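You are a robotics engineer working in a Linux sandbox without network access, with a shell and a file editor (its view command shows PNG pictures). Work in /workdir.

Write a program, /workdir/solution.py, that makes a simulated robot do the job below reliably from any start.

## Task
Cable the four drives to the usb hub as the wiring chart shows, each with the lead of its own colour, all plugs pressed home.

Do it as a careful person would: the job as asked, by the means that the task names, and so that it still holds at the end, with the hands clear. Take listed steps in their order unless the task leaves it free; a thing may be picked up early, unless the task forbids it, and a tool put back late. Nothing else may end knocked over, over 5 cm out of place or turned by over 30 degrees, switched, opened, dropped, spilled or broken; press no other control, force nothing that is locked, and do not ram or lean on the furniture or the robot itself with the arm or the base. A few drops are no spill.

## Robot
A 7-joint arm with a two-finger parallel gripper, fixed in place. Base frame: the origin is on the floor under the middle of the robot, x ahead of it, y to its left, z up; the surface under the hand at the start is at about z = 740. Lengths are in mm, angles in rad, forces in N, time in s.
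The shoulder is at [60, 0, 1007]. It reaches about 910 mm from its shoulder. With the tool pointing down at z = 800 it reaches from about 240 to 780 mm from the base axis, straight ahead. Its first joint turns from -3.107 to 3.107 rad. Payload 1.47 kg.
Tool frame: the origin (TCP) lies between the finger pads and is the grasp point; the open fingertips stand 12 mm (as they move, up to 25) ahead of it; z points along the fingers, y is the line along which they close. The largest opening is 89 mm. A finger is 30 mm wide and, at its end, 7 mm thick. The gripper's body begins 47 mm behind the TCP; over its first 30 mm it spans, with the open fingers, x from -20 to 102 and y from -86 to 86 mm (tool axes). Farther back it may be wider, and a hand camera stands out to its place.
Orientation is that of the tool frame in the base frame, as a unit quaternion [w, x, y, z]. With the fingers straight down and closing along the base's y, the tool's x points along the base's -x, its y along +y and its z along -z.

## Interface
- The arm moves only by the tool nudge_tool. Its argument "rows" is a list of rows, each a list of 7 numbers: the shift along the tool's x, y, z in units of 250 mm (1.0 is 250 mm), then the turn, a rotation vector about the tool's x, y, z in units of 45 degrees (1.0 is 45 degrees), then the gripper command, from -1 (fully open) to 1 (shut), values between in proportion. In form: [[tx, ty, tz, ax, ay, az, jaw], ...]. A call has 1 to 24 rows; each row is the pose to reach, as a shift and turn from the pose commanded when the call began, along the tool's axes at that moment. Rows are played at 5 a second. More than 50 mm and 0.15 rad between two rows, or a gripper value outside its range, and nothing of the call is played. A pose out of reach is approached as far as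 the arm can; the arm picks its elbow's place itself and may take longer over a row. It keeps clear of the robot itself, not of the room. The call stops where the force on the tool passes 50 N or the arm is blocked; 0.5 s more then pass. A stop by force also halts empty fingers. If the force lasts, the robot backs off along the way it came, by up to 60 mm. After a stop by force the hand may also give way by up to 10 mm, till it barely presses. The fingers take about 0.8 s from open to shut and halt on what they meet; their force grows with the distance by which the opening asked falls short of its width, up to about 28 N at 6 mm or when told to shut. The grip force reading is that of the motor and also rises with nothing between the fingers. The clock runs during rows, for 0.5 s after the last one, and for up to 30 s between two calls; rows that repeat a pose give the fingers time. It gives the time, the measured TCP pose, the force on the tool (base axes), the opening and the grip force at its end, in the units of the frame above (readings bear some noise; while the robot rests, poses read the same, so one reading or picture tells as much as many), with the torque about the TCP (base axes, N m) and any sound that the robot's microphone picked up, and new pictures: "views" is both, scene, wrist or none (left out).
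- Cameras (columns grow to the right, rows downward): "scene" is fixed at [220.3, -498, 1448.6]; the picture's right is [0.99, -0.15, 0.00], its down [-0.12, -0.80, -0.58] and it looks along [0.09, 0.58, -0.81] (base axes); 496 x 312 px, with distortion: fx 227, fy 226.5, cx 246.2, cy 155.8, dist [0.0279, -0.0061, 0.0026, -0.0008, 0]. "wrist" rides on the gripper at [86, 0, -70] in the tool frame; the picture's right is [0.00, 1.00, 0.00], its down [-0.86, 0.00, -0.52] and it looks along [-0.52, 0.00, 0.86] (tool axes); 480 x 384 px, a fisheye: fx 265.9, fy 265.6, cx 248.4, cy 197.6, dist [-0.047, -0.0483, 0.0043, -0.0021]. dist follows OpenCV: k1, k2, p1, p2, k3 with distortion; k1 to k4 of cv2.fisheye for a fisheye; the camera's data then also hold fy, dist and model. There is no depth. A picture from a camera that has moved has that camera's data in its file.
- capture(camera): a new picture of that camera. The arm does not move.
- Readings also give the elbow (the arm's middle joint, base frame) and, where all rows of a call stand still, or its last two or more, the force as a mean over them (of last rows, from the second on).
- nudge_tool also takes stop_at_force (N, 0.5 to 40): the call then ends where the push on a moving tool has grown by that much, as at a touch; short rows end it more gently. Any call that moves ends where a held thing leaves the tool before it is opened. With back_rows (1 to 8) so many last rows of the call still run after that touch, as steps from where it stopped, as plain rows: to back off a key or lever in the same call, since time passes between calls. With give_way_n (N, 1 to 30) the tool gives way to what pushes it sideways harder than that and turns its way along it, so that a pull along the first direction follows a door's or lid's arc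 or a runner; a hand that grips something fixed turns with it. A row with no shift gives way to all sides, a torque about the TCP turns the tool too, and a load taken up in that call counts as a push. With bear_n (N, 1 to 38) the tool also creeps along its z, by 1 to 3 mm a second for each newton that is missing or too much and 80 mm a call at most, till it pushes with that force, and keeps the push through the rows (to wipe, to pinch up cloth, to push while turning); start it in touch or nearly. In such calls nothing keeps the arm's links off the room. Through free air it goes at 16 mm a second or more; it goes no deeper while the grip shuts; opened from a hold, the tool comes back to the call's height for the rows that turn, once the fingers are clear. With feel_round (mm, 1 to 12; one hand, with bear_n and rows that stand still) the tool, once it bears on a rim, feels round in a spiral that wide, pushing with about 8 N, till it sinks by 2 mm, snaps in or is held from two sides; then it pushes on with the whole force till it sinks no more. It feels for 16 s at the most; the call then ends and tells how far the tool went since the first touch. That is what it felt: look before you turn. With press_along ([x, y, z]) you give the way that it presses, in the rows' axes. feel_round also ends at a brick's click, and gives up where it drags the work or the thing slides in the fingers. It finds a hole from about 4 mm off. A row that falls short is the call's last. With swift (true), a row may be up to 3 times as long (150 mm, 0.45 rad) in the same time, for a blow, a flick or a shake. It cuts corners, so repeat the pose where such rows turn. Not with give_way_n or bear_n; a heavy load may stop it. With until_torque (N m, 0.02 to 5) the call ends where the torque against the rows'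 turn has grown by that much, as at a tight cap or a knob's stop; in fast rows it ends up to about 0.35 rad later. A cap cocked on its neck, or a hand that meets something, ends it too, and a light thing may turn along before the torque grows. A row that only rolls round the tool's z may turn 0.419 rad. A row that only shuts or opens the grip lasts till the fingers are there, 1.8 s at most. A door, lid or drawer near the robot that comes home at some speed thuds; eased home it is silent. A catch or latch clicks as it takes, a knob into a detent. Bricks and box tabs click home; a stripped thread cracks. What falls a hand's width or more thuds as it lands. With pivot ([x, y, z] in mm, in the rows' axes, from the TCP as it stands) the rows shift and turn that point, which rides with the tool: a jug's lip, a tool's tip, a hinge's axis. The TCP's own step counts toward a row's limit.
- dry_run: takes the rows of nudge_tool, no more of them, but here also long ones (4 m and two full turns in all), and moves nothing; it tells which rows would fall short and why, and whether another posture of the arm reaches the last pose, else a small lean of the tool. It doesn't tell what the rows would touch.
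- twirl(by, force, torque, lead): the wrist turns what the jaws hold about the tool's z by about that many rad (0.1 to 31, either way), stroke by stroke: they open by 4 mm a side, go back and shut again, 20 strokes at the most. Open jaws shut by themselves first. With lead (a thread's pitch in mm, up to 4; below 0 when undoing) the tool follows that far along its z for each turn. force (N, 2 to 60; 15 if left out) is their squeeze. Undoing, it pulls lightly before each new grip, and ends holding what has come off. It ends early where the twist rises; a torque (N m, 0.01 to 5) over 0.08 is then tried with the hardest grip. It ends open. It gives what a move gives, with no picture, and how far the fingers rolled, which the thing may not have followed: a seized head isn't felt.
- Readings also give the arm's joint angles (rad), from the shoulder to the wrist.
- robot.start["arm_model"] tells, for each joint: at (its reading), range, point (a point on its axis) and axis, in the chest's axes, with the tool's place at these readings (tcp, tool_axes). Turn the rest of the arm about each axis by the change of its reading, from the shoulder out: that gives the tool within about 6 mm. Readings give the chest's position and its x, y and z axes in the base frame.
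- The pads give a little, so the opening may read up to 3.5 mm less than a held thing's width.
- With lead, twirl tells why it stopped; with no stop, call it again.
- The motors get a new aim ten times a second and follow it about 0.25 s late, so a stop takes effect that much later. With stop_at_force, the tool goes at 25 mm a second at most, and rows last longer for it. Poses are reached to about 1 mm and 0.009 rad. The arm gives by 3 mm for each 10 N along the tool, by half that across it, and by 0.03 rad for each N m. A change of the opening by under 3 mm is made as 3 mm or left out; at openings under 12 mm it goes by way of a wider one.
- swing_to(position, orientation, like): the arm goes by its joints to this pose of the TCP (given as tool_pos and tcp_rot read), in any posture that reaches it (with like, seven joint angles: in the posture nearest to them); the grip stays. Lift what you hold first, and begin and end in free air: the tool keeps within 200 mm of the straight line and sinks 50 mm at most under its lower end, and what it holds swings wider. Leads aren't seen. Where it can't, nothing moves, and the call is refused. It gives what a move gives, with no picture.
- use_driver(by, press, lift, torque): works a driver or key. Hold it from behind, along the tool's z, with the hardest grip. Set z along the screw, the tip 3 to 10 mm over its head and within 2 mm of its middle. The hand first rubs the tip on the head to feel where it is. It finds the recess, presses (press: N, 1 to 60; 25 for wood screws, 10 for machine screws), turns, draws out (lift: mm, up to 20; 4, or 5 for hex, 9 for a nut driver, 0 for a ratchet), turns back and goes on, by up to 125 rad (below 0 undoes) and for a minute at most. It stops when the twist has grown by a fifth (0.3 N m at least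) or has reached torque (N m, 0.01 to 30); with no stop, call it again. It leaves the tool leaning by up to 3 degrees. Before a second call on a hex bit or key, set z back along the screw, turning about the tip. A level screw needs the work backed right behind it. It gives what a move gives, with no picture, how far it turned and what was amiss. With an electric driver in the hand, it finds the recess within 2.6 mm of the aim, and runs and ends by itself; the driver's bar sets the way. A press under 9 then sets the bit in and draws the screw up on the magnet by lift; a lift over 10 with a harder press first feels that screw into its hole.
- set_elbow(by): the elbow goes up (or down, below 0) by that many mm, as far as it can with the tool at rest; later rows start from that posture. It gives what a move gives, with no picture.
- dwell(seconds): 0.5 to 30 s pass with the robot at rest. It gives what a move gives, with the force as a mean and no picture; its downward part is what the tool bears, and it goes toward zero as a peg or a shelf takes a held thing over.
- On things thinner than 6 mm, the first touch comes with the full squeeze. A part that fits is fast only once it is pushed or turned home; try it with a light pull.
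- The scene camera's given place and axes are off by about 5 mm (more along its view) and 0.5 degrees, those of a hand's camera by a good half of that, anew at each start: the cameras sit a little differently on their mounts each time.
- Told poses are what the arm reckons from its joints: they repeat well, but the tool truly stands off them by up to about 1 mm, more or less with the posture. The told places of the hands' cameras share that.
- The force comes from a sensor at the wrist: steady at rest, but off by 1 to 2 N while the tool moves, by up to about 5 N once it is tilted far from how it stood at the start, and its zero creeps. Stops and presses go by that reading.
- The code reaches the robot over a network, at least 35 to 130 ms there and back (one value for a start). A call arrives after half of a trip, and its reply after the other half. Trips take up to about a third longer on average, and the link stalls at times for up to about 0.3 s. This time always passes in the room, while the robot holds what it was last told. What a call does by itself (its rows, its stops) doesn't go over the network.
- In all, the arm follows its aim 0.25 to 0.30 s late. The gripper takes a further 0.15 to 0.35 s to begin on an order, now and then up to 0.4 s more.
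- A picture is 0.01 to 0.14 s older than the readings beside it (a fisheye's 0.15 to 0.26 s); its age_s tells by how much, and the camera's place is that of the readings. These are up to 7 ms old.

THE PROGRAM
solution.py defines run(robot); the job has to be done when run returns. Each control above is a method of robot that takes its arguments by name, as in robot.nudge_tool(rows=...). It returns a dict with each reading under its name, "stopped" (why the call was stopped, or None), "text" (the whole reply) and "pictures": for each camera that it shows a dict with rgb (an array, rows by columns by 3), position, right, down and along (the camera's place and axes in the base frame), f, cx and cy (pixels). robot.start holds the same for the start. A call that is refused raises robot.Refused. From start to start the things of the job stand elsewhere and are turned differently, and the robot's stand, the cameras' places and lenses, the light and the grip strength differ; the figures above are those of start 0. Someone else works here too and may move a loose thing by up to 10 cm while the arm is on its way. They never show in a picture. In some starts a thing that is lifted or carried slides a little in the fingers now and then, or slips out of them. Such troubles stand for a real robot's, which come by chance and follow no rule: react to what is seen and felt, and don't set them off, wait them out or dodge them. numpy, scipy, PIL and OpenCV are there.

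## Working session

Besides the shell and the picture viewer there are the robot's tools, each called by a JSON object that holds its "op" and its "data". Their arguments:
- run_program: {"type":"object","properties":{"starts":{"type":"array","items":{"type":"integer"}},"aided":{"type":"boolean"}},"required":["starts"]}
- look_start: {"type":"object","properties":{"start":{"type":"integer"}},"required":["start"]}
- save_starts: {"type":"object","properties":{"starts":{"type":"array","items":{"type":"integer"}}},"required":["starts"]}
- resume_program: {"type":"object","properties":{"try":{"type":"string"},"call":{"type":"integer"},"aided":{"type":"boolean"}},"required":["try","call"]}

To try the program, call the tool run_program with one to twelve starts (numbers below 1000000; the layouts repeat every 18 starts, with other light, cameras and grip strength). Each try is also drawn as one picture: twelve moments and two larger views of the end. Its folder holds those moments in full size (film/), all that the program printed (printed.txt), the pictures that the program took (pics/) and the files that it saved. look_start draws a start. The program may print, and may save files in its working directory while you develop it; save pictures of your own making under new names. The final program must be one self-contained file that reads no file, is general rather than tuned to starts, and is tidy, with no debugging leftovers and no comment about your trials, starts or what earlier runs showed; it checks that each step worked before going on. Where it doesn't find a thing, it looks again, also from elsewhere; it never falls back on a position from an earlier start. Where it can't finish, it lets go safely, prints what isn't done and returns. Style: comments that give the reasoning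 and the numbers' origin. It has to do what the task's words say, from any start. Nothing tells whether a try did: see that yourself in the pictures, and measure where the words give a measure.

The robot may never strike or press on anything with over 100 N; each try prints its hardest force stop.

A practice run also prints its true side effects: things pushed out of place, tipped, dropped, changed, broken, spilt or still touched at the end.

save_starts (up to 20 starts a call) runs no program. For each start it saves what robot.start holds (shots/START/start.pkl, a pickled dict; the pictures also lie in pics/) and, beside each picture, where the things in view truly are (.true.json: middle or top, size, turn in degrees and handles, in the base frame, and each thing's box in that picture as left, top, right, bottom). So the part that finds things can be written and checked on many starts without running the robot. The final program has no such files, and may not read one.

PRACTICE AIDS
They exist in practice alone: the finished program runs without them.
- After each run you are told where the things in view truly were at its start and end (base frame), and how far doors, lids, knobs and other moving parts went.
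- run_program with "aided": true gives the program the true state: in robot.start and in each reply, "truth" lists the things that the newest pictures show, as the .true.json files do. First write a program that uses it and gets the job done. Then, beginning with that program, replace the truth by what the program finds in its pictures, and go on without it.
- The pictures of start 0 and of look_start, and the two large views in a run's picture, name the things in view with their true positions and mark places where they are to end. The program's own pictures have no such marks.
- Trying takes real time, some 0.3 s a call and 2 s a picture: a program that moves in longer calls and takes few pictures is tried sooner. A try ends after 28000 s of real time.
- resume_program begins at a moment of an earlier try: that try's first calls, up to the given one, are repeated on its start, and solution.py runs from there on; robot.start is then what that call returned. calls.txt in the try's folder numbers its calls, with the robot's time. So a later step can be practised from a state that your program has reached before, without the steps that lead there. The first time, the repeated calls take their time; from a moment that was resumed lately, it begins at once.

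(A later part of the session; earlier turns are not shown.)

```bash
cd /workdir && cat src/c_bench.py
```

```text
# ---------------------------------------------------------------- what is on the table

def sight_ports(view, row, indices, reach):
    """{index: place} of those ports of a row that the view shows clearly within `reach`."""
    _, row = find_ports(view, row, indices, reach, [0])
    seen = {}
    for i in indices:
        port = port_pose(row, i)
        score, place = peak(port_map(view, port, 2.5, 0.25), 0.25)
        if score > 0.55 and np.abs(place).max() < 2.3:      # plain surfaces and print score under 0.4
            seen[i] = port.at(place)
    return seen


def calibrate(views, rows):
    """Fit the camera's mount and the two rows of ports to views from several sides. Gives these
    and the median miss in pixels."""
    sightings = [(view, name, sight_ports(view, row, range(4), 12)) for view in views for name, row in rows.items()]
    sightings = [(view, name, list(seen), view.project(list(seen.values()))) for view, name, seen in sightings if seen]
    if len(sightings) < 6:
        raise Trouble("too few ports were seen to calibrate the camera")

    def rows_of(x):
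        return {name: Pose.flat(row.p + [*x[6 + 3 * k:8 + 3 * k], 0], heading_of(row.x) + x[8 + 3 * k] / 100)
                for k, (name, row) in enumerate(rows.items())}

    def misses(x):
        now = rows_of(x)
        for view in views:
            view.remount(x[:6])
        gaps = [view.project(now[name].p + np.outer(PORT_X[indices], now[name].x)) - pixels
                for view, name, indices, pixels in sightings]
        return np.r_[np.concatenate(gaps).ravel(), x[:6] / [10, 10, 10, 20, 20, 20]]    # told: a few mm, mrad

    fit = least_squares(misses, np.zeros(12), loss="soft_l1", f_scale=0.5)
    return fit.x[:6], rows_of(fit.x), float(np.median(np.abs(misses(fit.x)[:-6])))


def blobs(view, colour, radius):
    """Rays to the middles of the colour's patches that a disc of `radius` pixels fits in."""
    mask = view.paint[..., colour] > 0.5
    if view.alike is not None:
        mask &= ~view.alike[..., colour]
    core = cv2.distanceTransform(mask.astype(np.uint8), cv2.DIST_L2, 5) >= radius
    _, _, _, middles = cv2.connectedComponentsWithStats(cv2.dilate(core.astype(np.uint8), np.ones((3, 3))))
    return view.rays(middles[1:])


def crossings(views, colour, radius, miss):
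    """Places where rays to the colour's patches in two views pass within `miss` of each other."""
    found = []
    for (a, rays_a), (b, rays_b) in itertools.combinations([(v.pose.p, blobs(v, colour, radius(v))) for v in views], 2):
        for u, v in itertools.product(rays_a, rays_b):
            s, t = np.linalg.lstsq(np.column_stack([u, -v]), b - a, rcond=None)[0]
            apart = np.linalg.norm(a + s * u - b - t * v)
            if apart < miss and min(s, t) > 60:
                found.append((apart, (a + s * u + b + t * v) / 2))
    return [place for _, place in sorted(found, key=lambda f: f[0])]


def read_chart(views, bank):
    """The chart's box, and for each colour the index of its hub port. Each colour's line runs from
    a square (the drive) down to a tab, which stands over the number of its port."""
    tabs, squares = [], []
    for colour in range(4):
        marks = [p for p in crossings(views, colour, lambda view: 3.3, 4)
                 if bank.local(p)[1] > 140 and abs(bank.local(p)[0]) < 280 and bank.local(p)[2] > -55]
        if len(marks) < 2:
            raise Trouble(f"the chart's {COLOURS[colour]} line was not seen")
        tabs.append(min(marks, key=lambda p: p[2]))
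        squares.append(max(marks, key=lambda p: p[2]))
    tabs, squares = np.array(tabs), np.array(squares)
    across = np.linalg.svd((tabs - tabs.mean(axis=0)) * [1, 1, 0])[2][0]
    across *= np.sign(across @ bank.x)
    normal = unit(np.cross(across, np.median(squares, axis=0) - np.median(tabs, axis=0)))
    sheet = Pose(tabs.mean(axis=0), np.column_stack([across, np.cross(normal, across), normal]))
    digits = [digit_picture(d, 36, 2.0, 20, 24) for d in (1, 2, 3, 4)]      # 36 mm high, 31 under the tabs
    likeness = np.array([[max(cv2.matchTemplate(view.flatten(view.grey, Pose(tab - 31 * sheet.y, sheet.R), 30, 34, 2.0),
                                                digit, cv2.TM_CCOEFF_NORMED).max() for view in views)
                          for digit in digits] for tab in tabs])
    ports = max(itertools.permutations(range(4)), key=lambda order: likeness[range(4), order].sum())
    if likeness[range(4), ports].min() < 0.4 or np.ptp(tabs[:, 2]) > 25:
        raise Trouble("the chart's numbers could not be read")
    DBG('chart', likeness.round(2).tolist(), sheet.p, sheet.y)
    return Box((-240, -85, -10), (180, 245, 0), sheet), list(ports)         # the board, from the tabs' middle


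def outline_distance(view, plug, pixels):
    """How far (in pixels) each pixel lies outside the outline of the plug's coloured parts: its
    body, and its neck, which tapers into the first, still straight piece of cable."""
    spots = view.project(plug.at(np.vstack([PLUG_BODY.corners(), PLUG_TAIL + [NECK, 0, 0], PLUG_TAIL - [NECK, 0, 0]])))
    hull = spots[cv2.convexHull(spots[:8].astype(np.float32), returnPoints=False)[:, 0]]
    outward = unit(np.roll(hull, -1, axis=0) - hull)[:, ::-1] * [1, -1]
    to_body = (outward @ pixels.T - (outward * hull).sum(axis=1, keepdims=True)).max(axis=0)
    a, along = spots[8], spots[9] - spots[8]
    share = np.clip((pixels - a) @ along / (along @ along + 1e-9), 0, 1)
    radius = np.interp(share, [0, 0.6], [3.2, CABLE_RADIUS]) / view.pixel_size(plug.at(PLUG_TAIL))
    return np.minimum(to_body, np.hypot(*(pixels - a - np.outer(share, along)).T) - radius)


class PlugFit:
    """Matches a plug's outline to the paint round one place in several views."""

    def __init__(self, views, colour, place):
        self.windows = []
        for view in views:
            size = view.pixel_size(place)
            offsets = ticks(30 / size, max(1, int(1.2 / size)))
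            pixels = np.rint(view.project(place)) + np.stack(np.meshgrid(offsets, offsets), axis=-1).reshape(-1, 2)
            pixels = pixels[((pixels >= 0) & (pixels < view.grey.shape[::-1])).all(axis=1)]
            column, row = pixels.astype(int).T
            paint = view.paint[row, column, colour]
            covered = (paint < 0.5) & np.delete(view.cable[row, column], colour, axis=1).any(axis=1)
            telling = ((view.depth[row, column] > np.linalg.norm(place - view.pose.p))
                       & ~view.alike[row, column, colour] & ~covered)
            if telling.sum() > 0.15 * len(offsets) ** 2:
                self.windows.append((view, pixels[telling], paint[telling]))

    def _drawn(self, plug, bloat):
        return [np.clip(0.5 + (bloat - outline_distance(view, plug, pixels)) / 2.5, 0, 1)
                for view, pixels, _ in self.windows]

    def overlaps(self, plug, bloat=0.0):
        """Shared area over joint area, for each view that has either."""
        pairs = [(np.minimum(drawn, paint).sum(), np.maximum(drawn, paint).sum())
                 for drawn, (_, _, paint) in zip(self._drawn(plug, bloat), self.windows)]
        return [shared / joint for shared, joint in pairs if joint > 60] or [0.0]

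    def nearest(self, plug):
        """The pose, or one shifted and turned on the level where the plug has plainly moved."""
        if np.mean(self.overlaps(plug)) > 0.6:
            return plug
        middle, turned = plug.at(PLUG_MIDDLE), [turn(UP * angle) @ plug.R for angle in ticks(0.6, 0.3)]
        return max((Pose(middle + [x, y, 0] - R @ PLUG_MIDDLE, R) for x in ticks(15, 5) for y in ticks(15, 5) for R in turned),
                   key=lambda pose: np.mean(self.overlaps(pose)))

    def refine(self, plug, shifts, turns, ground=None):
        """The best pose from shifting along and turning about the given base directions, with the
        plug resting on the height `ground` if that is given, and its overlaps. The last unknown
        is the blur's bloating of the paint."""
        middle = plug.at(PLUG_MIDDLE)
        shifts, turns = np.reshape(shifts, (-1, 3)), np.reshape(turns, (-1, 3))

        def moved(x):
            R = turn(x[len(shifts):-1] @ turns / 15) @ plug.R
            return Pose(middle + x[:len(shifts)] @ shifts - R @ PLUG_MIDDLE, R)

        def misses(x):
            gaps = [drawn - paint for drawn, (_, _, paint) in zip(self._drawn(moved(x), x[-1]), self.windows)]
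            floating = 0 if ground is None else lowest(moved(x)) - ground
            return np.concatenate([*gaps, 0.1 * x[:-1], [1.5 * x[-1], 6 * floating]])

        x = least_squares(misses, np.zeros(len(shifts) + len(turns) + 1), max_nfev=15, ftol=2e-3, x_scale=3.0).x
        return moved(x), self.overlaps(moved(x), np.clip(x[-1], -1.5, 1.5))


def tail_to_cable(views, colour, plug):
    """The plug, turned round if the cable leaves at its other end."""
    def cable_behind(pose):
        points = pose.at([(-x, 0, 0) for x in np.arange(PLUG_LENGTH - 4, PLUG_LENGTH + 14, 2)])
        sights = [view.lookup(points) for view in views]
        return (sum((view.cable[row, column, colour] & seen).sum() for view, (row, column, seen) in zip(views, sights))
                / (1 + sum(seen.sum() for _, _, seen in sights)))

    return max(plug, Pose(plug.at(2 * PLUG_MIDDLE), plug.R * [-1, -1, 1]), key=cable_behind)


def lowest(plug):
    return plug.at(PLUG_CORNERS)[:, 2].min()


def plug_at(middle, heading, dip=0.0, roll=0.0):
    R = Rotation.from_euler("ZYX", [heading, dip, roll]).as_matrix()
    return Pose(middle - R @ PLUG_MIDDLE, R)


class Bench:
    """What is known of the table and the things on it."""

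    def __init__(self, rows):
        self.rows = rows                            # "hub", "bank": the pose of its row of ports
        self.table = rows["hub"].p[2] - HUB_SIZE[2]
        self.port_of = {}                           # "hub", "bank": for each colour its port's index
        self.chart = None
        self.seated = set()                         # (colour, row name)
        self.cables = [np.zeros((0, 3)) for _ in COLOURS]
        self.plugs = [[] for _ in COLOURS]          # the loose ones

    @property
    def site(self):
        """Axes on the table under the hub's ports: x to the right, y away from the robot."""
        hub, bank = self.rows["hub"], self.rows["bank"]
        return Pose.flat([*hub.p[:2], self.table], heading_of(hub.x + bank.x))

    def port(self, colour, name):
        return port_pose(self.rows[name], self.port_of[name][colour])

    def drive(self, index):
        w, d, h = DRIVE_SIZE
        return Box((-w / 2, BANK_MIDDLE - d / 2, -h), (w / 2, BANK_MIDDLE + d / 2, 0), port_pose(self.rows["bank"], index))

    def housings(self):
        (w, d, h), (rack_w, rack_d, rack_h) = HUB_SIZE, RACK_SIZE
        return [Box((-w / 2, HUB_MIDDLE - d / 2, -h), (w / 2, HUB_MIDDLE + d / 2, 0), self.rows["hub"]),
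                Box((-rack_w / 2, BANK_MIDDLE - rack_d / 2, -DRIVE_SIZE[2]),
                    (rack_w / 2, BANK_MIDDLE + rack_d / 2, rack_h - DRIVE_SIZE[2]), self.rows["bank"])]

    def solids(self):
        half = np.array([PLUG_THICK, PLUG_WIDTH]) / 2
        plugs = [Box((*-half, 0), (*half, BODY + NECK), self.port(*seat)) for seat in self.seated]
        return self.housings() + [self.drive(i) for i in range(4)] + plugs + ([self.chart] if self.chart else [])

    def room(self, points):
        """Distance from each point to the nearest solid thing, the table aside."""
        return np.min([box.distance(points) for box in self.solids()], axis=0)

    def ground(self, point):
        """Height of the surface under a point."""
        tops = [box.pose.p[2] for box in [self.housings()[0]] + [self.drive(i) for i in range(4)]
                if box.distance(np.array([*point[:2], box.pose.p[2] - 5])) < 0]
        return max([self.table] + tops)

    def read_drives(self, view):
        """Which drive has which colour."""
        shares = np.array([view.flatten(view.paint, self.drive(i).pose.shifted(self.rows["bank"].y * 20), 6, 10, 1.0)
                           .mean(axis=(0, 1)) for i in range(4)])
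        self.port_of["bank"] = shares.argmax(axis=0).tolist()
        if sorted(self.port_of["bank"]) != [0, 1, 2, 3]:
            raise Trouble("the drives' colours could not be told apart")

    def shade(self, view, tool, gap):
        """Note in the view how far each pixel sees (depth), and where a drive or the chart has the
        colour of a lead (alike)."""
        height, width = view.grey.shape
        grid = np.stack(np.meshgrid(np.arange(0.5, width, 2), np.arange(0.5, height, 2)), axis=-1)
        rays = view.rays(grid.reshape(-1, 2))

        def reach(boxes, grown):
            ranges = np.min([box.range_from(view.pose.p, rays, grown) for box in boxes], axis=0)
            return np.minimum(ranges, 1e4).astype(np.float32)

        def whole(values):
            return cv2.resize(values.reshape(grid.shape[:2]), (width, height), interpolation=cv2.INTER_NEAREST)

        hand = [Box((-20, -60, -100), (20, 60, -47), tool)]
        for side, (thick, end) in itertools.product((-1, 1), ((7.5, FINGER_TIP), (12, 4), (22, -16), (45, -28))):
            inner, outer = sorted((side * gap / 2, side * (gap / 2 + thick)))
            hand.append(Box((-FINGER_HALF, inner, -50), (FINGER_HALF, outer, end), tool))
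        drives = [reach([self.drive(i)], 2.5) for i in self.port_of["bank"]]
        chart = reach([self.chart], 0)
        depth = np.min([reach(hand, 1) - 8, reach(self.housings(), 1), chart, *drives], axis=0) + 8
        view.depth = whole(depth * (rays @ view.pose.z > np.cos(0.98)))
        view.alike = np.stack([whole(np.minimum(drive, chart)) < 1e3 for drive in drives], axis=-1)

    def update(self, views):
        for name in self.rows:
            self.follow_row(views, name)
        self.seated = {seat for seat in self.seated if not self.seen_empty(views, *seat)}
        self.cables = [self.trace_cable(views, colour) for colour in range(4)]
        self.plugs = [self.find_plugs(views, colour) for colour in range(4)]

    def seen_empty(self, views, colour, name):
        """A plug paints its port's mouth over. On a drive, blur tints even an empty one."""
        port = self.port(colour, name)
        paints = [view.flatten(view.paint, port, 1, 2, 1.0).max(axis=2).min() for view in views if view.lookup(port.p)[2]]
        return len(paints) >= 3 and np.median(paints) < (0.1 if name == "hub" else 0.65)

    def follow_row(self, views, name):
        """Find a row again by its free ports, searching widely if it has been moved."""
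        def sightings(row):
            return [entry for view in views for entry in sight_ports(view, row, free, 12).items()]

        row, free = self.rows[name], [i for c, i in enumerate(self.port_of[name]) if (c, name) not in self.seated]
        if not free:
            return
        seen = sightings(row)
        finder = find_hub if name == "hub" else find_bank
        above = sorted(views, key=lambda view: np.linalg.norm((view.pose.p - row.p)[:2]))[:2]
        if len(seen) < 2 * len(free) or max(finder(view, row, 12, [0])[0] for view in above) < 0.5:
            _, found = max((finder(view, row, 130, range(-30, 31, 3)) for view in above), key=lambda f: f[0])
            _, found = find_ports(above[0], found, free, 15, range(-6, 7))
            DBG('  searched', name, row.local(found.p), len(seen), len(sightings(found)))
            if len(sightings(found)) > len(seen):
                row, seen = found, sightings(found)
        if len(seen) < 2:
            return

        def moved(x):
            return Pose.flat(row.p + [x[0], x[1], 0], heading_of(row.x) + x[2] / 100)

        def misses(x):
            return np.r_[np.ravel([port_pose(moved(x), i).p - place for i, place in seen]), x * [0.1, 0.1, 0.4]]

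        self.rows[name] = moved(least_squares(misses, np.zeros(3), loss="soft_l1", f_scale=0.5).x)

    def trace_cable(self, views, colour):
        """Points of a lead. Each of its pixels is tried at all heights; a height holds where no
        other view sees bare ground there and at least one sees the lead too."""
        heights = self.table + np.arange(CABLE_RADIUS, 250, 2.5)
        masks = [view.cable[..., colour] & ~view.alike[..., colour] & (view.depth > 140) for view in views]
        anything = [cv2.dilate(view.cable.any(axis=2).astype(np.uint8), np.ones((3, 3))) > 0 for view in views]
        found = [np.zeros((0, 3))]
        for view, mask in zip(views, masks):
            inward = cv2.distanceTransform(mask.astype(np.uint8), cv2.DIST_L2, 3)
            spine = np.argwhere((inward > 1.2) & (inward >= cv2.dilate(inward, np.ones((3, 3)))))
            rays = view.rays(spine[::1 + len(spine) // 400, ::-1])
            rays = rays[rays[:, 2] < -0.3]
            ranges = (heights - view.pose.p[2]) / rays[:, 2:]
            points = view.pose.p + rays[:, None] * ranges[..., None]
            votes = np.where(ranges > 60, 0, -9)
            for other, own, any_colour in zip(views, masks, anything):
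                if other is not view:
                    row, column, seen = other.lookup(points)
                    votes += seen * (own[row, column] - 9 * ~any_colour[row, column])
            best = (votes == votes.max(axis=1, keepdims=True)) & (votes > 0)
            first, last = best.argmax(axis=1), len(heights) - 1 - best[:, ::-1].argmax(axis=1)
            lying = best[:, 0] | best[:, 1]
            sure = best.any(axis=1) & (lying | (last - first <= 8))
            found.append(points[np.arange(len(rays)), np.where(lying, 0, (first + last) // 2)][sure])
        points = np.vstack(found)
        return points[cKDTree(points).query_ball_point(points, 6.0, return_length=True) >= 6]    # no stray specks

    def resting(self, plug):
        return lowest(plug) < self.ground(plug.p) + 1

    def settle(self, fit, plug):
        """Refine a plug's pose. The pictures' depth is unsure, so the plug is taken as resting on
        the ground, and further as lying flat, unless that fits them clearly worse."""
        best = fit.refine(plug, np.eye(3), np.eye(3))
        enough, ground = np.mean(best[1]) - 0.07, self.ground(best[0].p)
        if lowest(best[0]) < ground + 12:
            resting = fit.refine(best[0], np.eye(3), np.eye(3), ground)
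            flat = plug_at([*resting[0].at(PLUG_MIDDLE)[:2], ground + PLUG_THICK / 2], heading_of(resting[0].x))
            simpler = [resting] + ([fit.refine(flat, np.eye(3)[:2], UP)] if resting[0].x[2] > -0.15 else [])
            for choice in simpler:
                if np.mean(choice[1]) > enough or lowest(best[0]) < ground - 1:
                    best = choice
        return best

    def find_plugs(self, views, colour):
        """The loose plugs of one colour that the views show, the surest first."""
        def radius(view):                           # wider than the cable, thinner than a plug
            return 3.0 * view.focal[0] / (1.15 * (view.pose.p[2] - self.table))

        places = crossings(views, colour, radius, 7)
        for view in views:
            places += [view.pose.p + ray * (self.table + 5 - view.pose.p[2]) / ray[2]
                       for ray in blobs(view, colour, radius(view)) if ray[2] < -0.3]
        tried = [self.port(c, name).p + UP * BODY / 2 for c, name in self.seated if c == colour]
        found = []
        for place in places:
            x, y, z = self.site.local(place)
            if abs(x) > 420 or not -250 < y < 420 or z < -60 or any(np.linalg.norm(place - p) < 14 for p in tried):
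                continue
            fit = PlugFit(views, colour, place)
            starts = [plug_at(place, heading, dip, roll) for heading in np.radians(range(0, 360, 30))
                      for dip, roll in ((0, 0), (0, 1.5), (0.6, 0), (1.2, 0))]
            start = max(starts, key=lambda plug: np.mean(fit.overlaps(plug)))
            if np.mean(fit.overlaps(start)) < 0.4:
                continue
            plug, overlaps = self.settle(fit, tail_to_cable(views, colour, fit.refine(start, np.eye(3), np.eye(3))[0]))
            tried.append(place)
            fresh = all(np.linalg.norm(plug.at(PLUG_MIDDLE) - other.at(PLUG_MIDDLE)) > 12 for _, other in found)
            if fresh and len(overlaps) >= 2 and np.mean(overlaps) > 0.62:
                found.append((np.mean(overlaps) + 0.05 * len(overlaps), plug))
            DBG2('  plug?', COLOURS[colour], self.site.local(place), np.round(overlaps, 2).tolist())
        return [plug for _, plug in sorted(found, key=lambda f: -f[0])]
```

```bash
cd /workdir && cat src/d_arm.py src/e_plan.py
```

```text
# ---------------------------------------------------------------- the arm

class Kinematics:
    """The told arm model, for many postures at once. It chooses postures and foresees the way
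    between them; the robot's own, finer model then meets the poses."""

    def __init__(self, start):
        model = start["arm_model"]
        chest = Pose(start["chest position"], np.transpose(start["chest axes"]))
        self.rest, self.range = np.array(model["at"]), np.array(model["range"])
        self.points, self.axes = chest.at(model["point"]), unit(model["axis"]) @ chest.R.T
        self.tool = chest @ Pose(model["tcp"], np.transpose(model["tool_axes"]))
        self.shoulder = self.points[0]
        self.crosses = [np.cross(np.eye(3), axis) for axis in self.axes]

    def forward(self, q):
        """TCP, tool axes, joint points and joint axes for each row of joint angles."""
        R, shift = np.tile(np.eye(3), (len(q), 1, 1)), np.zeros((len(q), 3))
        points, axes = [], []
        for point, axis, cross, angle in zip(self.points, self.axes, self.crosses, (q - self.rest).T):
            points.append(R @ point + shift)
            axes.append(R @ axis)
            angle = angle[:, None, None]
            R = R @ (np.eye(3) + np.sin(angle) * cross + (1 - np.cos(angle)) * (cross @ cross))
            shift = points[-1] - R @ point
        return R @ self.tool.p + shift, R @ self.tool.R, np.stack(points, 1), np.stack(axes, 1)

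    def solve(self, p, R, q, rounds=45):
        """Damped least squares from q. The spare joint keeps the elbow up, the wrist unflipped
        and all joints off their ends. Gives the postures and whether each is good."""
        q = np.array(q, float)
        for i in range(rounds):
            now_p, now_R, points, axes = self.forward(q)
            error = np.hstack([(p - now_p) / 300, Rotation.from_matrix(R @ now_R.transpose(0, 2, 1)).as_rotvec()])
            Jt = np.concatenate([np.cross(axes, now_p[:, None] - points) / 300, axes], axis=2)
            J = Jt.transpose(0, 2, 1)
            wish = 0.8 * (np.clip(q, self.range[:, 0] + 0.45, self.range[:, 1] - 0.45) - q)
            wish = (wish - q * [0, 0, 0.12, 0, 0.08, 0, 0]) * (i < rounds - 8)
            rest = error[..., None] - J @ wish[..., None]
            step = wish + (Jt @ np.linalg.solve(J @ Jt + 2e-3 * np.eye(6), rest))[..., 0]
            q += step * np.minimum(1, 0.35 / (np.abs(step).max(axis=1, keepdims=True) + 1e-9))
        inside = ((q > self.range[:, 0] + 0.15) & (q < self.range[:, 1] - 0.15)).all(axis=1)
        # The elbow must be neither stretched nor folded up.
        return q, inside & (np.linalg.norm(error, axis=1) < 0.005) & (np.abs(q[:, 3] - 1.75) < 1)

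    def postures(self, poses):
        """The best posture for each pose and how awkward it is (inf where there is none)."""
        p, R = np.array([pose.p for pose in poses]), np.array([pose.R for pose in poses])
        bearing = np.arctan2(*(p - self.shoulder).T[1::-1])
        roll = wrap(bearing - np.arctan2(R[:, 0, 1], -R[:, 1, 1]))
        seeds = np.tile([0, 0.1, 0, 2.0, 0, 0.9, 0], (len(p), 1))
        seeds[:, 0], seeds[:, 6] = bearing, roll
        # With the camera toward the robot the last joint is near one end or the other: try both.
        twice = np.flatnonzero(np.abs(roll) > 2.4)
        other = seeds[twice]
        other[:, 6] -= 2 * np.pi * np.sign(other[:, 6])
        which = np.r_[np.arange(len(p)), twice]
        q, good = self.solve(p[which], R[which], np.vstack([seeds, other]))
        tight = np.abs(np.clip(q, self.range[:, 0] + 0.45, self.range[:, 1] - 0.45) - q).sum(axis=1)
        elbow = np.abs(np.clip(q[:, 3], 1.2, 2.5) - q[:, 3])
        cost = np.where(good, 0.5 * q[:, 2] ** 2 + 0.3 * q[:, 4] ** 2 + 4 * tight + 3 * elbow, np.inf)
        for k, i in enumerate(twice, len(p)):
            if cost[k] < cost[i]:
                q[i], cost[i] = q[k], cost[k]
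        return q[:len(p)], cost[:len(p)]

    def stations(self, start, end, slack, depth=3):
        """(pose, posture) pairs after `start` up to `end`, so close together that going by the
        joints keeps the TCP within `slack` of the straight line."""
        between, middle = (start[1] + end[1])[None] / 2, (start[0].p + end[0].p) / 2
        p, R, _, _ = self.forward(between)
        if depth == 0 or np.linalg.norm((p[0] - middle) * [1, 1, 1.5]) < slack:
            return [end]
        q, good = self.solve(middle[None], R, between, rounds=8)
        if not good[0]:
            return [end]
        halt = (Pose(middle, R[0]), q[0])
        return self.stations(start, halt, slack, depth - 1) + self.stations(halt, end, slack, depth - 1)


class Arm:
    """The robot's controls in base-frame terms, with its newest readings. Rows count from the
    pose last commanded, `aim`, which under load lies well beyond the measured `pose`."""

    def __init__(self, robot):
        self.robot = robot
        self.jaw = -1.0
        self.snapped = False
        self._read(robot.start, None)

    def _read(self, reply, aim):
        w, *xyz = reply["tcp_rot"]
        self.pose = Pose(reply["tool_pos"], Rotation.from_quat([*xyz, w]).as_matrix())
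        self.aim = self.pose if aim is None or reply["stopped"] else aim
        self.joints = np.array(reply["joint angles"])
        self.force = np.array(reply["force"])
        self.gap = reply["finger_gap"]
        self.snapped |= any(word in str(reply.get("heard")) for word in ("snap", "click"))
        return reply["stopped"]

    def _call(self, control, aim, **arguments):
        try:
            return self._read(control(**arguments), aim)
        except self.robot.Refused as refusal:
            raise Trouble(f"the robot refused a move: {refusal}") from None

    def follow(self, poses, **options):
        """One row for each pose; gives why the call was stopped, or None."""
        steps = [self.aim.inverse() @ pose for pose in poses]
        rows = [np.r_[step.p / 250, Rotation.from_matrix(step.R).as_rotvec() / (np.pi / 4), self.jaw].tolist()
                for step in steps]
        return self._call(self.robot.nudge_tool, poses[-1], rows=rows, **options)

    def move(self, goal, step=20.0, **options):
        """A straight move in rows of `step` mm."""
        shift, twist = goal.p - self.aim.p, Rotation.from_matrix(goal.R @ self.aim.R.T).as_rotvec()
        count = int(np.clip(np.ceil(max(np.linalg.norm(shift) / step, np.linalg.norm(twist) / 0.11)), 1, 24))
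        return self.follow([Pose(self.aim.p + share * shift, turn(share * twist) @ self.aim.R)
                            for share in np.arange(1, count + 1) / count], **options)

    def shift(self, by, step=20.0, **options):
        return self.move(self.aim.shifted(by), step, **options)

    def reach(self, goal):
        """A short move, with a correction where the joints' friction leaves the tool off the goal."""
        self.move(goal, step=8)
        for _ in range(2):
            if np.linalg.norm(self.pose.p - goal.p) > 0.5:
                self.shift(0.5 * (goal.p - self.pose.p))

    def touch(self, by, step=1.2):
        """Creep till something is felt; gives whether it was."""
        return bool(self.shift(by, step, stop_at_force=2))

    def push(self, force, free, line, floor):
        """Push down in steps, up to `force` over the reading `free` till a snap is heard or the
        height `floor` is reached. The arm gives sideways too, so each step steers the tool back
        under the point `line`."""
        for _ in range(14):
            missing = force - (self.force - free)[2]
            if self.snapped or missing < 1.5 or self.pose.p[2] < floor:
                break
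            if self.shift([*np.clip(0.6 * (line - self.pose.p)[:2], -1, 1), -min(4.5, GIVE * missing)], step=1.5):
                break

    def ease(self):
        """Stop pushing."""
        self.move(self.pose, step=8)

    def swing(self, goal, posture):
        x, y, z, w = Rotation.from_matrix(goal.R).as_quat().tolist()
        return self._call(self.robot.swing_to, goal, position=goal.p.tolist(), orientation=[w, x, y, z], like=posture.tolist())

    def grip(self, gap):
        self.jaw = float(np.clip(1 - 2 * gap / FULL_GAP, -1, 1))
        return self.follow([self.aim] * 2)


# ---------------------------------------------------------------- planning

class Hold:
    """One way of holding a plug. `tool` is the hand's pose in the plug's axes. `roll` (quarter
    turns) picks the face that the hand comes from, and the fingers lean toward the tip by `lean`
    degrees. They take either the body, with their lowest corner level with its far face, or the
    neck, with that corner `depth` past the axis. The body slips at about 27 N, which some ports
    need and more; held by the neck, the plug bears on the fingers with its shoulders."""

    def __init__(self, lean, depth, camera_ahead, roll):
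        self.lean, self.by_neck, self.camera_ahead, self.roll = lean, depth is not None, camera_ahead, roll
        self.width, height = (PLUG_THICK, PLUG_WIDTH) if roll % 2 else (PLUG_WIDTH, PLUG_THICK)
        self.opening = self.width + GRASP_PLAY
        along, rise = FINGER_HALF * np.cos(np.radians(lean)), FINGER_HALF * abs(np.sin(np.radians(lean)))
        self.cost = 0.01 * abs(lean - 50) + (0 if camera_ahead else 1) + roll % 2
        if self.by_neck:
            def front(level_):                      # how far the fingertips reach forward up to a level
                return along * min((level_ + depth) / (rise + 1e-9) - 1, 1)

            self.width, back = NECK_WIDTH, SHELL + BODY + 1.5 + front(height / 2)
            self.contact = PLUG_LENGTH - back + front(0)
            self.cost += 0.2 * (NECK - self.contact)
        else:
            # The lowest corner is on the body, and the shell stays free to enter a port.
            back = max(SHELL + 1 + along, 28 - along) if lean >= 0 else 16 + along
            depth, self.contact = height / 2 - TIP_CLEARANCE, BODY
            self.cost += 3
        R = leaning(0, lean) if camera_ahead else leaning(np.pi, -lean)
        fingertips = np.array([-back, 0, rise - depth])
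        self.tool = Pose(np.zeros(3), turn([roll * np.pi / 2, 0, 0])) @ Pose(fingertips - FINGER_TIP * R[:, 2], R)
        self.plug = self.tool.inverse()
        self.name = f"{'N' if self.by_neck else 'B'}{lean}/{depth:.0f}{'a' if camera_ahead else 'b'}{roll}"   # DBG
    def __repr__(self): return self.name   # DBG


# Lean and depth: the deeper holds of the neck are for a plug whose cable has raised its tail.
HOLD_SHAPES = ([(lean, None) for lean in (-40, -20, 0, 15, 30, 40, 50)]
               + [(0, 3.8), (45, 3.8), (52, 3.8), (58, 3.8), (48, 8), (58, 8), (68, 8),
                  (15, 12), (30, 17.5), (45, 21), (60, 23.5)])
HOLDS = [hold for hold in (Hold(*shape, camera_ahead, roll) for shape in HOLD_SHAPES
                           for camera_ahead in (True, False) for roll in range(4)) if hold.contact > 3.4]


class Stand:
    """A pose of the hand, with the arm's posture for it and how risky it is."""

    def __init__(self, pose, posture, cost=0.0):
        self.pose, self.posture, self.cost = pose, posture, cost


def standing(port, way=1):
    """A plug with its tip on a port's mouth; `way` (1 or -1) says which way round."""
    return Pose(port.p, np.column_stack([-UP, way * port.y, way * port.x]))


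def stand_off(tool, distance=55):
    """Where the hand comes from to take a plug."""
    return tool.shifted(unit(UP - 2 * tool.z) * distance)


def bend_of(plug):
    """Where the stiff cable can first be taken as bent."""
    return plug.at(PLUG_TAIL - [25, 0, 0])


class Planner:
    """Weighs poses and ways by how near they bring the arm to what is on the bench."""

    def __init__(self, kinematics, bench):
        self.kinematics, self.bench = kinematics, bench
        self.dice = np.random.default_rng(0)

    def _balls(self, postures, gap):
        """The hand's, wrist's and forearm's balls from the TCP, for each posture, and their radii."""
        p, R, joints, _ = self.kinematics.forward(postures)
        hand = hand_balls(gap)
        links = np.stack([joints[:, 5] + share * (joints[:, 3] - joints[:, 5]) for share in (0, 0.3, 0.6, 1)], axis=1)
        return (np.concatenate([hand[:, :3] @ R.transpose(0, 2, 1), links - p[:, None]], axis=1),
                np.r_[hand[:, 3], 60, 60, 70, 70])

    def _gaps(self, centres, radii):
        """How far balls are from solid things, from the table and from cables."""
        cables = cKDTree(np.vstack(self.bench.cables)).query(centres, distance_upper_bound=70)[0]
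        return self.bench.room(centres) - radii, centres[..., 2] - self.bench.table - radii, cables - radii

    def weigh(self, poses, gap, cable_cost=0.006):
        """A Stand for each pose; its cost is infinite where the arm cannot be there."""
        if not poses:
            return []
        postures, cost = self.kinematics.postures(poses)
        offsets, radii = self._balls(postures, gap)
        solid, table, cable = self._gaps(np.array([pose.p for pose in poses])[:, None] + offsets, radii)
        fingers = np.minimum(solid, table + 5)[:, :FINGER_BALLS].min(axis=1)    # they may touch the table
        rest = np.minimum(solid, table)[:, FINGER_BALLS:].min(axis=1)
        cost += 0.3 * np.maximum(4 - fingers, 0) + 0.1 * np.maximum(15 - rest, 0)
        cost += cable_cost * np.maximum(6 - cable[:, FINGER_BALLS:], 0).sum(axis=1)
        cost[(fingers < -0.5) | (rest < 4)] = np.inf
        return [Stand(*entry) for entry in zip(poses, postures, cost)]

    @staticmethod
    def least(stands):
        stand = min(stands, key=lambda s: s.cost)
        if not np.isfinite(stand.cost):
            raise Trouble("a pose is out of reach")
        return stand

    def beside(self, stand, pose):
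        """The Stand for a pose near that of `stand`."""
        postures, _ = self.kinematics.solve(pose.p[None], pose.R[None], stand.posture[None], rounds=12)
        return Stand(pose, postures[0])

    def grasps(self, plug, colour):
        """{hold: stand} for the holds in which the plug can be taken where it is."""
        holds = [hold for hold in HOLDS if (plug @ hold.tool).z[2] < -0.2 and abs((plug @ hold.tool).y[2]) < 0.75
                 and self.headroom(plug @ hold.tool, hold.opening, plug) > (-0.5 if hold.by_neck else -5)]
        own = Box((-PLUG_LENGTH - 60, -15, -15), (5, 15, 15), plug)
        strays = np.vstack([points[own.distance(points) > 0] if c == colour else points
                            for c, points in enumerate(self.bench.cables)])
        found = {}
        for gap in sorted({hold.opening for hold in holds}):
            kind = [hold for hold in holds if hold.opening == gap]
            tools = [self.off_ground(plug @ hold.tool, gap, plug) for hold in kind]
            stands = self.weigh(tools + [stand_off(tool) for tool in tools], gap, 0.025)    # a pushed cable moves its plug
            for hold, stand, before in zip(kind, stands, stands[len(kind):]):
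                jaws = Box((-FINGER_HALF, -gap / 2 - 7, -20), (FINGER_HALF, gap / 2 + 7, FINGER_TIP), stand.pose)
                pinched = min(0.3 * np.sum(jaws.distance(strays) < CABLE_RADIUS), 4)
                stand.cost = max(stand.cost, before.cost) + pinched + 0.5 * (stand.pose.p - (plug @ hold.tool).p)[2]
                if np.isfinite(stand.cost):
                    found[hold] = stand
        return found

    def off_ground(self, tool, gap, plug):
        """The pose, raised as far as is needed to keep the fingers off what lies under the plug."""
        return tool.shifted(UP * max(0, TIP_CLEARANCE - self.headroom(tool, gap, plug)))

    def headroom(self, tool, gap, plug):
        tips = Box((-FINGER_HALF, -gap / 2 - 7, 0), (FINGER_HALF, gap / 2 + 7, FINGER_TIP), tool)
        return tips.corners()[:, 2].min() - self.bench.ground(plug.p)

    def winding(self, start, end, hold, anchor):
        """The cost of how far the cable, which runs to `anchor`, is wound round the hand once the
        plug has been carried from one stand to another."""
        sides = self.kinematics.forward(np.linspace(start.posture, end.posture, 8))[1][:, :, 1]
        backs = np.cross(sides, UP if hold.camera_ahead else -UP)
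        leads = (anchor - np.linspace(start.pose.p, end.pose.p, 8)) * [1, 1, 0]
        angle = abs(np.unwrap(np.arctan2((leads * sides).sum(axis=1), (leads * backs).sum(axis=1)))[-1])
        return 0.3 * angle + 2 * max(0, angle - 1.7) ** 2

    def insertions(self, grasps, port, anchor):
        """(cost, hold, stand at the port) for the holds that can set the plug into a port, best first."""
        pairs = list(itertools.product(grasps, (1, -1)))
        tools = [standing(port, way).shifted(-UP * SHELL) @ hold.tool for hold, way in pairs]
        found = []
        for (hold, _), stand in zip(pairs, self.weigh(tools, 12)):
            if stand.pose.z[2] < 0.05 and np.isfinite(stand.cost):
                cost = hold.cost + grasps[hold].cost + stand.cost + self.winding(grasps[hold], stand, hold, anchor)
                found.append((cost, hold, Stand(stand.pose.shifted(UP * SHELL), stand.posture)))
        return sorted(found, key=lambda f: f[0])

    def route(self, start, end, gap, hold=None, anchor=None, pull_cost=1.0):
        """Stands that lead from `start` to `end` over two corners, which are found by trying many.
        A held plug should stay within the cable's reach of `anchor`."""
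        postures = np.linspace(start.posture, end.posture, 21)
        axes = self.kinematics.forward(postures)[1]
        offsets, radii = self._balls(postures, gap)
        keep = np.r_[0:FINGER_BALLS:3, FINGER_BALLS:len(radii)]
        offsets, radii = offsets[:, keep], radii[keep]
        if hold:
            offsets = np.concatenate([offsets, hold.plug.at([[-5, 0, 0], PLUG_MIDDLE]) @ axes.transpose(0, 2, 1)], axis=1)
            radii = np.r_[radii, 8, 9]
        ends = np.array([[*start.pose.p, 0], [*end.pose.p, 20]])        # place, and index of the posture

        def costs(corners):
            knots = np.concatenate([np.broadcast_to(ends[:1], (len(corners), 1, 4)), corners,
                                    np.broadcast_to(ends[1:], (len(corners), 1, 4))], axis=1)
            legs = np.diff(knots, axis=1)
            way = (knots[:, :-1, None] + legs[:, :, None] * np.linspace(0.125, 1, 8)[:, None]).reshape(len(knots), -1, 4)
            strides = np.repeat(np.linalg.norm(legs * [1, 1, 1, 6], axis=2), 8, axis=1) / 8
            turned = np.rint(way[..., 3]).astype(int)
            solid, table, cable = self._gaps(way[:, :, None, :3] + offsets[turned], radii)
            room = np.minimum(solid, table).min(axis=2)
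            cost = 0.3 + 0.05 * np.maximum(22 - room, 0) ** 2 + 0.03 * np.maximum(15 - cable, 0).sum(axis=2)
            cost = (cost * strides).sum(axis=1) + 500 * np.maximum(6 - room.min(axis=1), 0)
            if anchor is not None:
                lead = way[..., :3] + (axes @ bend_of(hold.plug))[turned] - anchor
                swept = self._gaps(anchor + lead[:, :, None] * np.array([0.3, 0.5, 0.7, 0.9])[:, None], 0)[2]
                cost += (0.03 * np.maximum(22 - swept, 0).sum(axis=2) * strides).sum(axis=1)
                span = np.linalg.norm(lead, axis=2)
                cost += pull_cost * np.maximum(span.max(axis=1) - np.maximum(CABLE_REACH, span[:, -1]), 0) ** 2
            return cost, room.min(axis=1)

        straight = np.linspace(*ends, 4)[1:3]
        if costs(straight[None])[0][0] < 0.3 * np.linalg.norm((ends[1] - ends[0]) * [1, 1, 1, 6]) + 5:
            return [end]
        tries = np.array([straight] + [[[*ends[0, :2], z, 0], [*ends[1, :2], z, 20]]
                                       for z in self.bench.table + np.arange(80, 360, 30)])
        for spread in (70, 50, 30, 15):
            tries = np.concatenate([tries, tries[self.dice.integers(len(tries), size=60)]
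                                    + self.dice.normal(size=(60, 2, 4)) * spread * [1, 1, 0.7, 0.1]])
            tries[..., 3] = np.sort(np.clip(np.rint(tries[..., 3]), 0, 20))
            tries = tries[np.argsort(costs(tries)[0])[:6]]
        for corners, room in zip(tries, costs(tries)[1]):
            turned = corners[:, 3].astype(int)
            solved, good = self.kinematics.solve(corners[:, :3], axes[turned], postures[turned], rounds=16)
            if good.all() and room > 0:
                DBG('  route', self.bench.site.local(corners[:, :3]).round().tolist(), turned, round(room), costs(corners[None])[0].round())
                return [Stand(Pose(p, R), q) for p, R, q in zip(corners[:, :3], axes[turned], solved)] + [end]
        raise Trouble("no free way was found for the arm")

    def staging(self, colour, grasps, port, anchor):
        """Where to lay a plug down so that it can then be taken for a port: (cost, hold, stand), or
        None. `grasps` are those that can take it now."""
        site = self.bench.site
        others = cKDTree(np.vstack([points for c, points in enumerate(self.bench.cables) if c != colour])[:, :2])
        places = []
        for x, y, heading in itertools.product(range(-240, 241, 20), range(-40, 221, 20), np.radians(range(0, 360, 20))):
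            if abs(x) >= 140:                       # beside the hub and the drives, where the leads lay
                plug = plug_at(site.at([x, y, PLUG_THICK / 2]), heading_of(site.x) + heading)
                reach = bend_of(plug) - anchor
                kink = abs(wrap(heading_of(plug.x) - heading_of(reach)))         # it would spring back from that
                slack = CABLE_REACH - np.linalg.norm(reach)
                if slack > 0 and kink < 1.2:
                    crowd = max(0, 40 - others.query(plug.at(PLUG_MIDDLE)[:2])[0])
                    places.append((0.08 * crowd + kink ** 2 + 0.01 * slack, plug))
        places.sort(key=lambda place: place[0])
        holds = [hold for hold in grasps if not hold.by_neck]
        found = []
        for cost, plug in places[:150:3]:
            later = self.insertions(self.grasps(plug, colour), port, anchor)
            tools = [plug @ Pose(UP * (PLUG_WIDTH - PLUG_THICK) / 2 * (hold.roll % 2), turn([-hold.roll * np.pi / 2, 0, 0]))
                     @ hold.tool for hold in holds if later]
            found += [(cost + grasps[hold].cost + stand.cost + self.winding(grasps[hold], stand, hold, anchor)
                       + 0.01 * abs(hold.lean) + later[0][0], hold, stand)
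                      for hold, stand in zip(holds, self.weigh(tools, PLUG_WIDTH + GRASP_PLAY)) if np.isfinite(stand.cost)]
        return min(found, key=lambda f: f[0], default=None)
```

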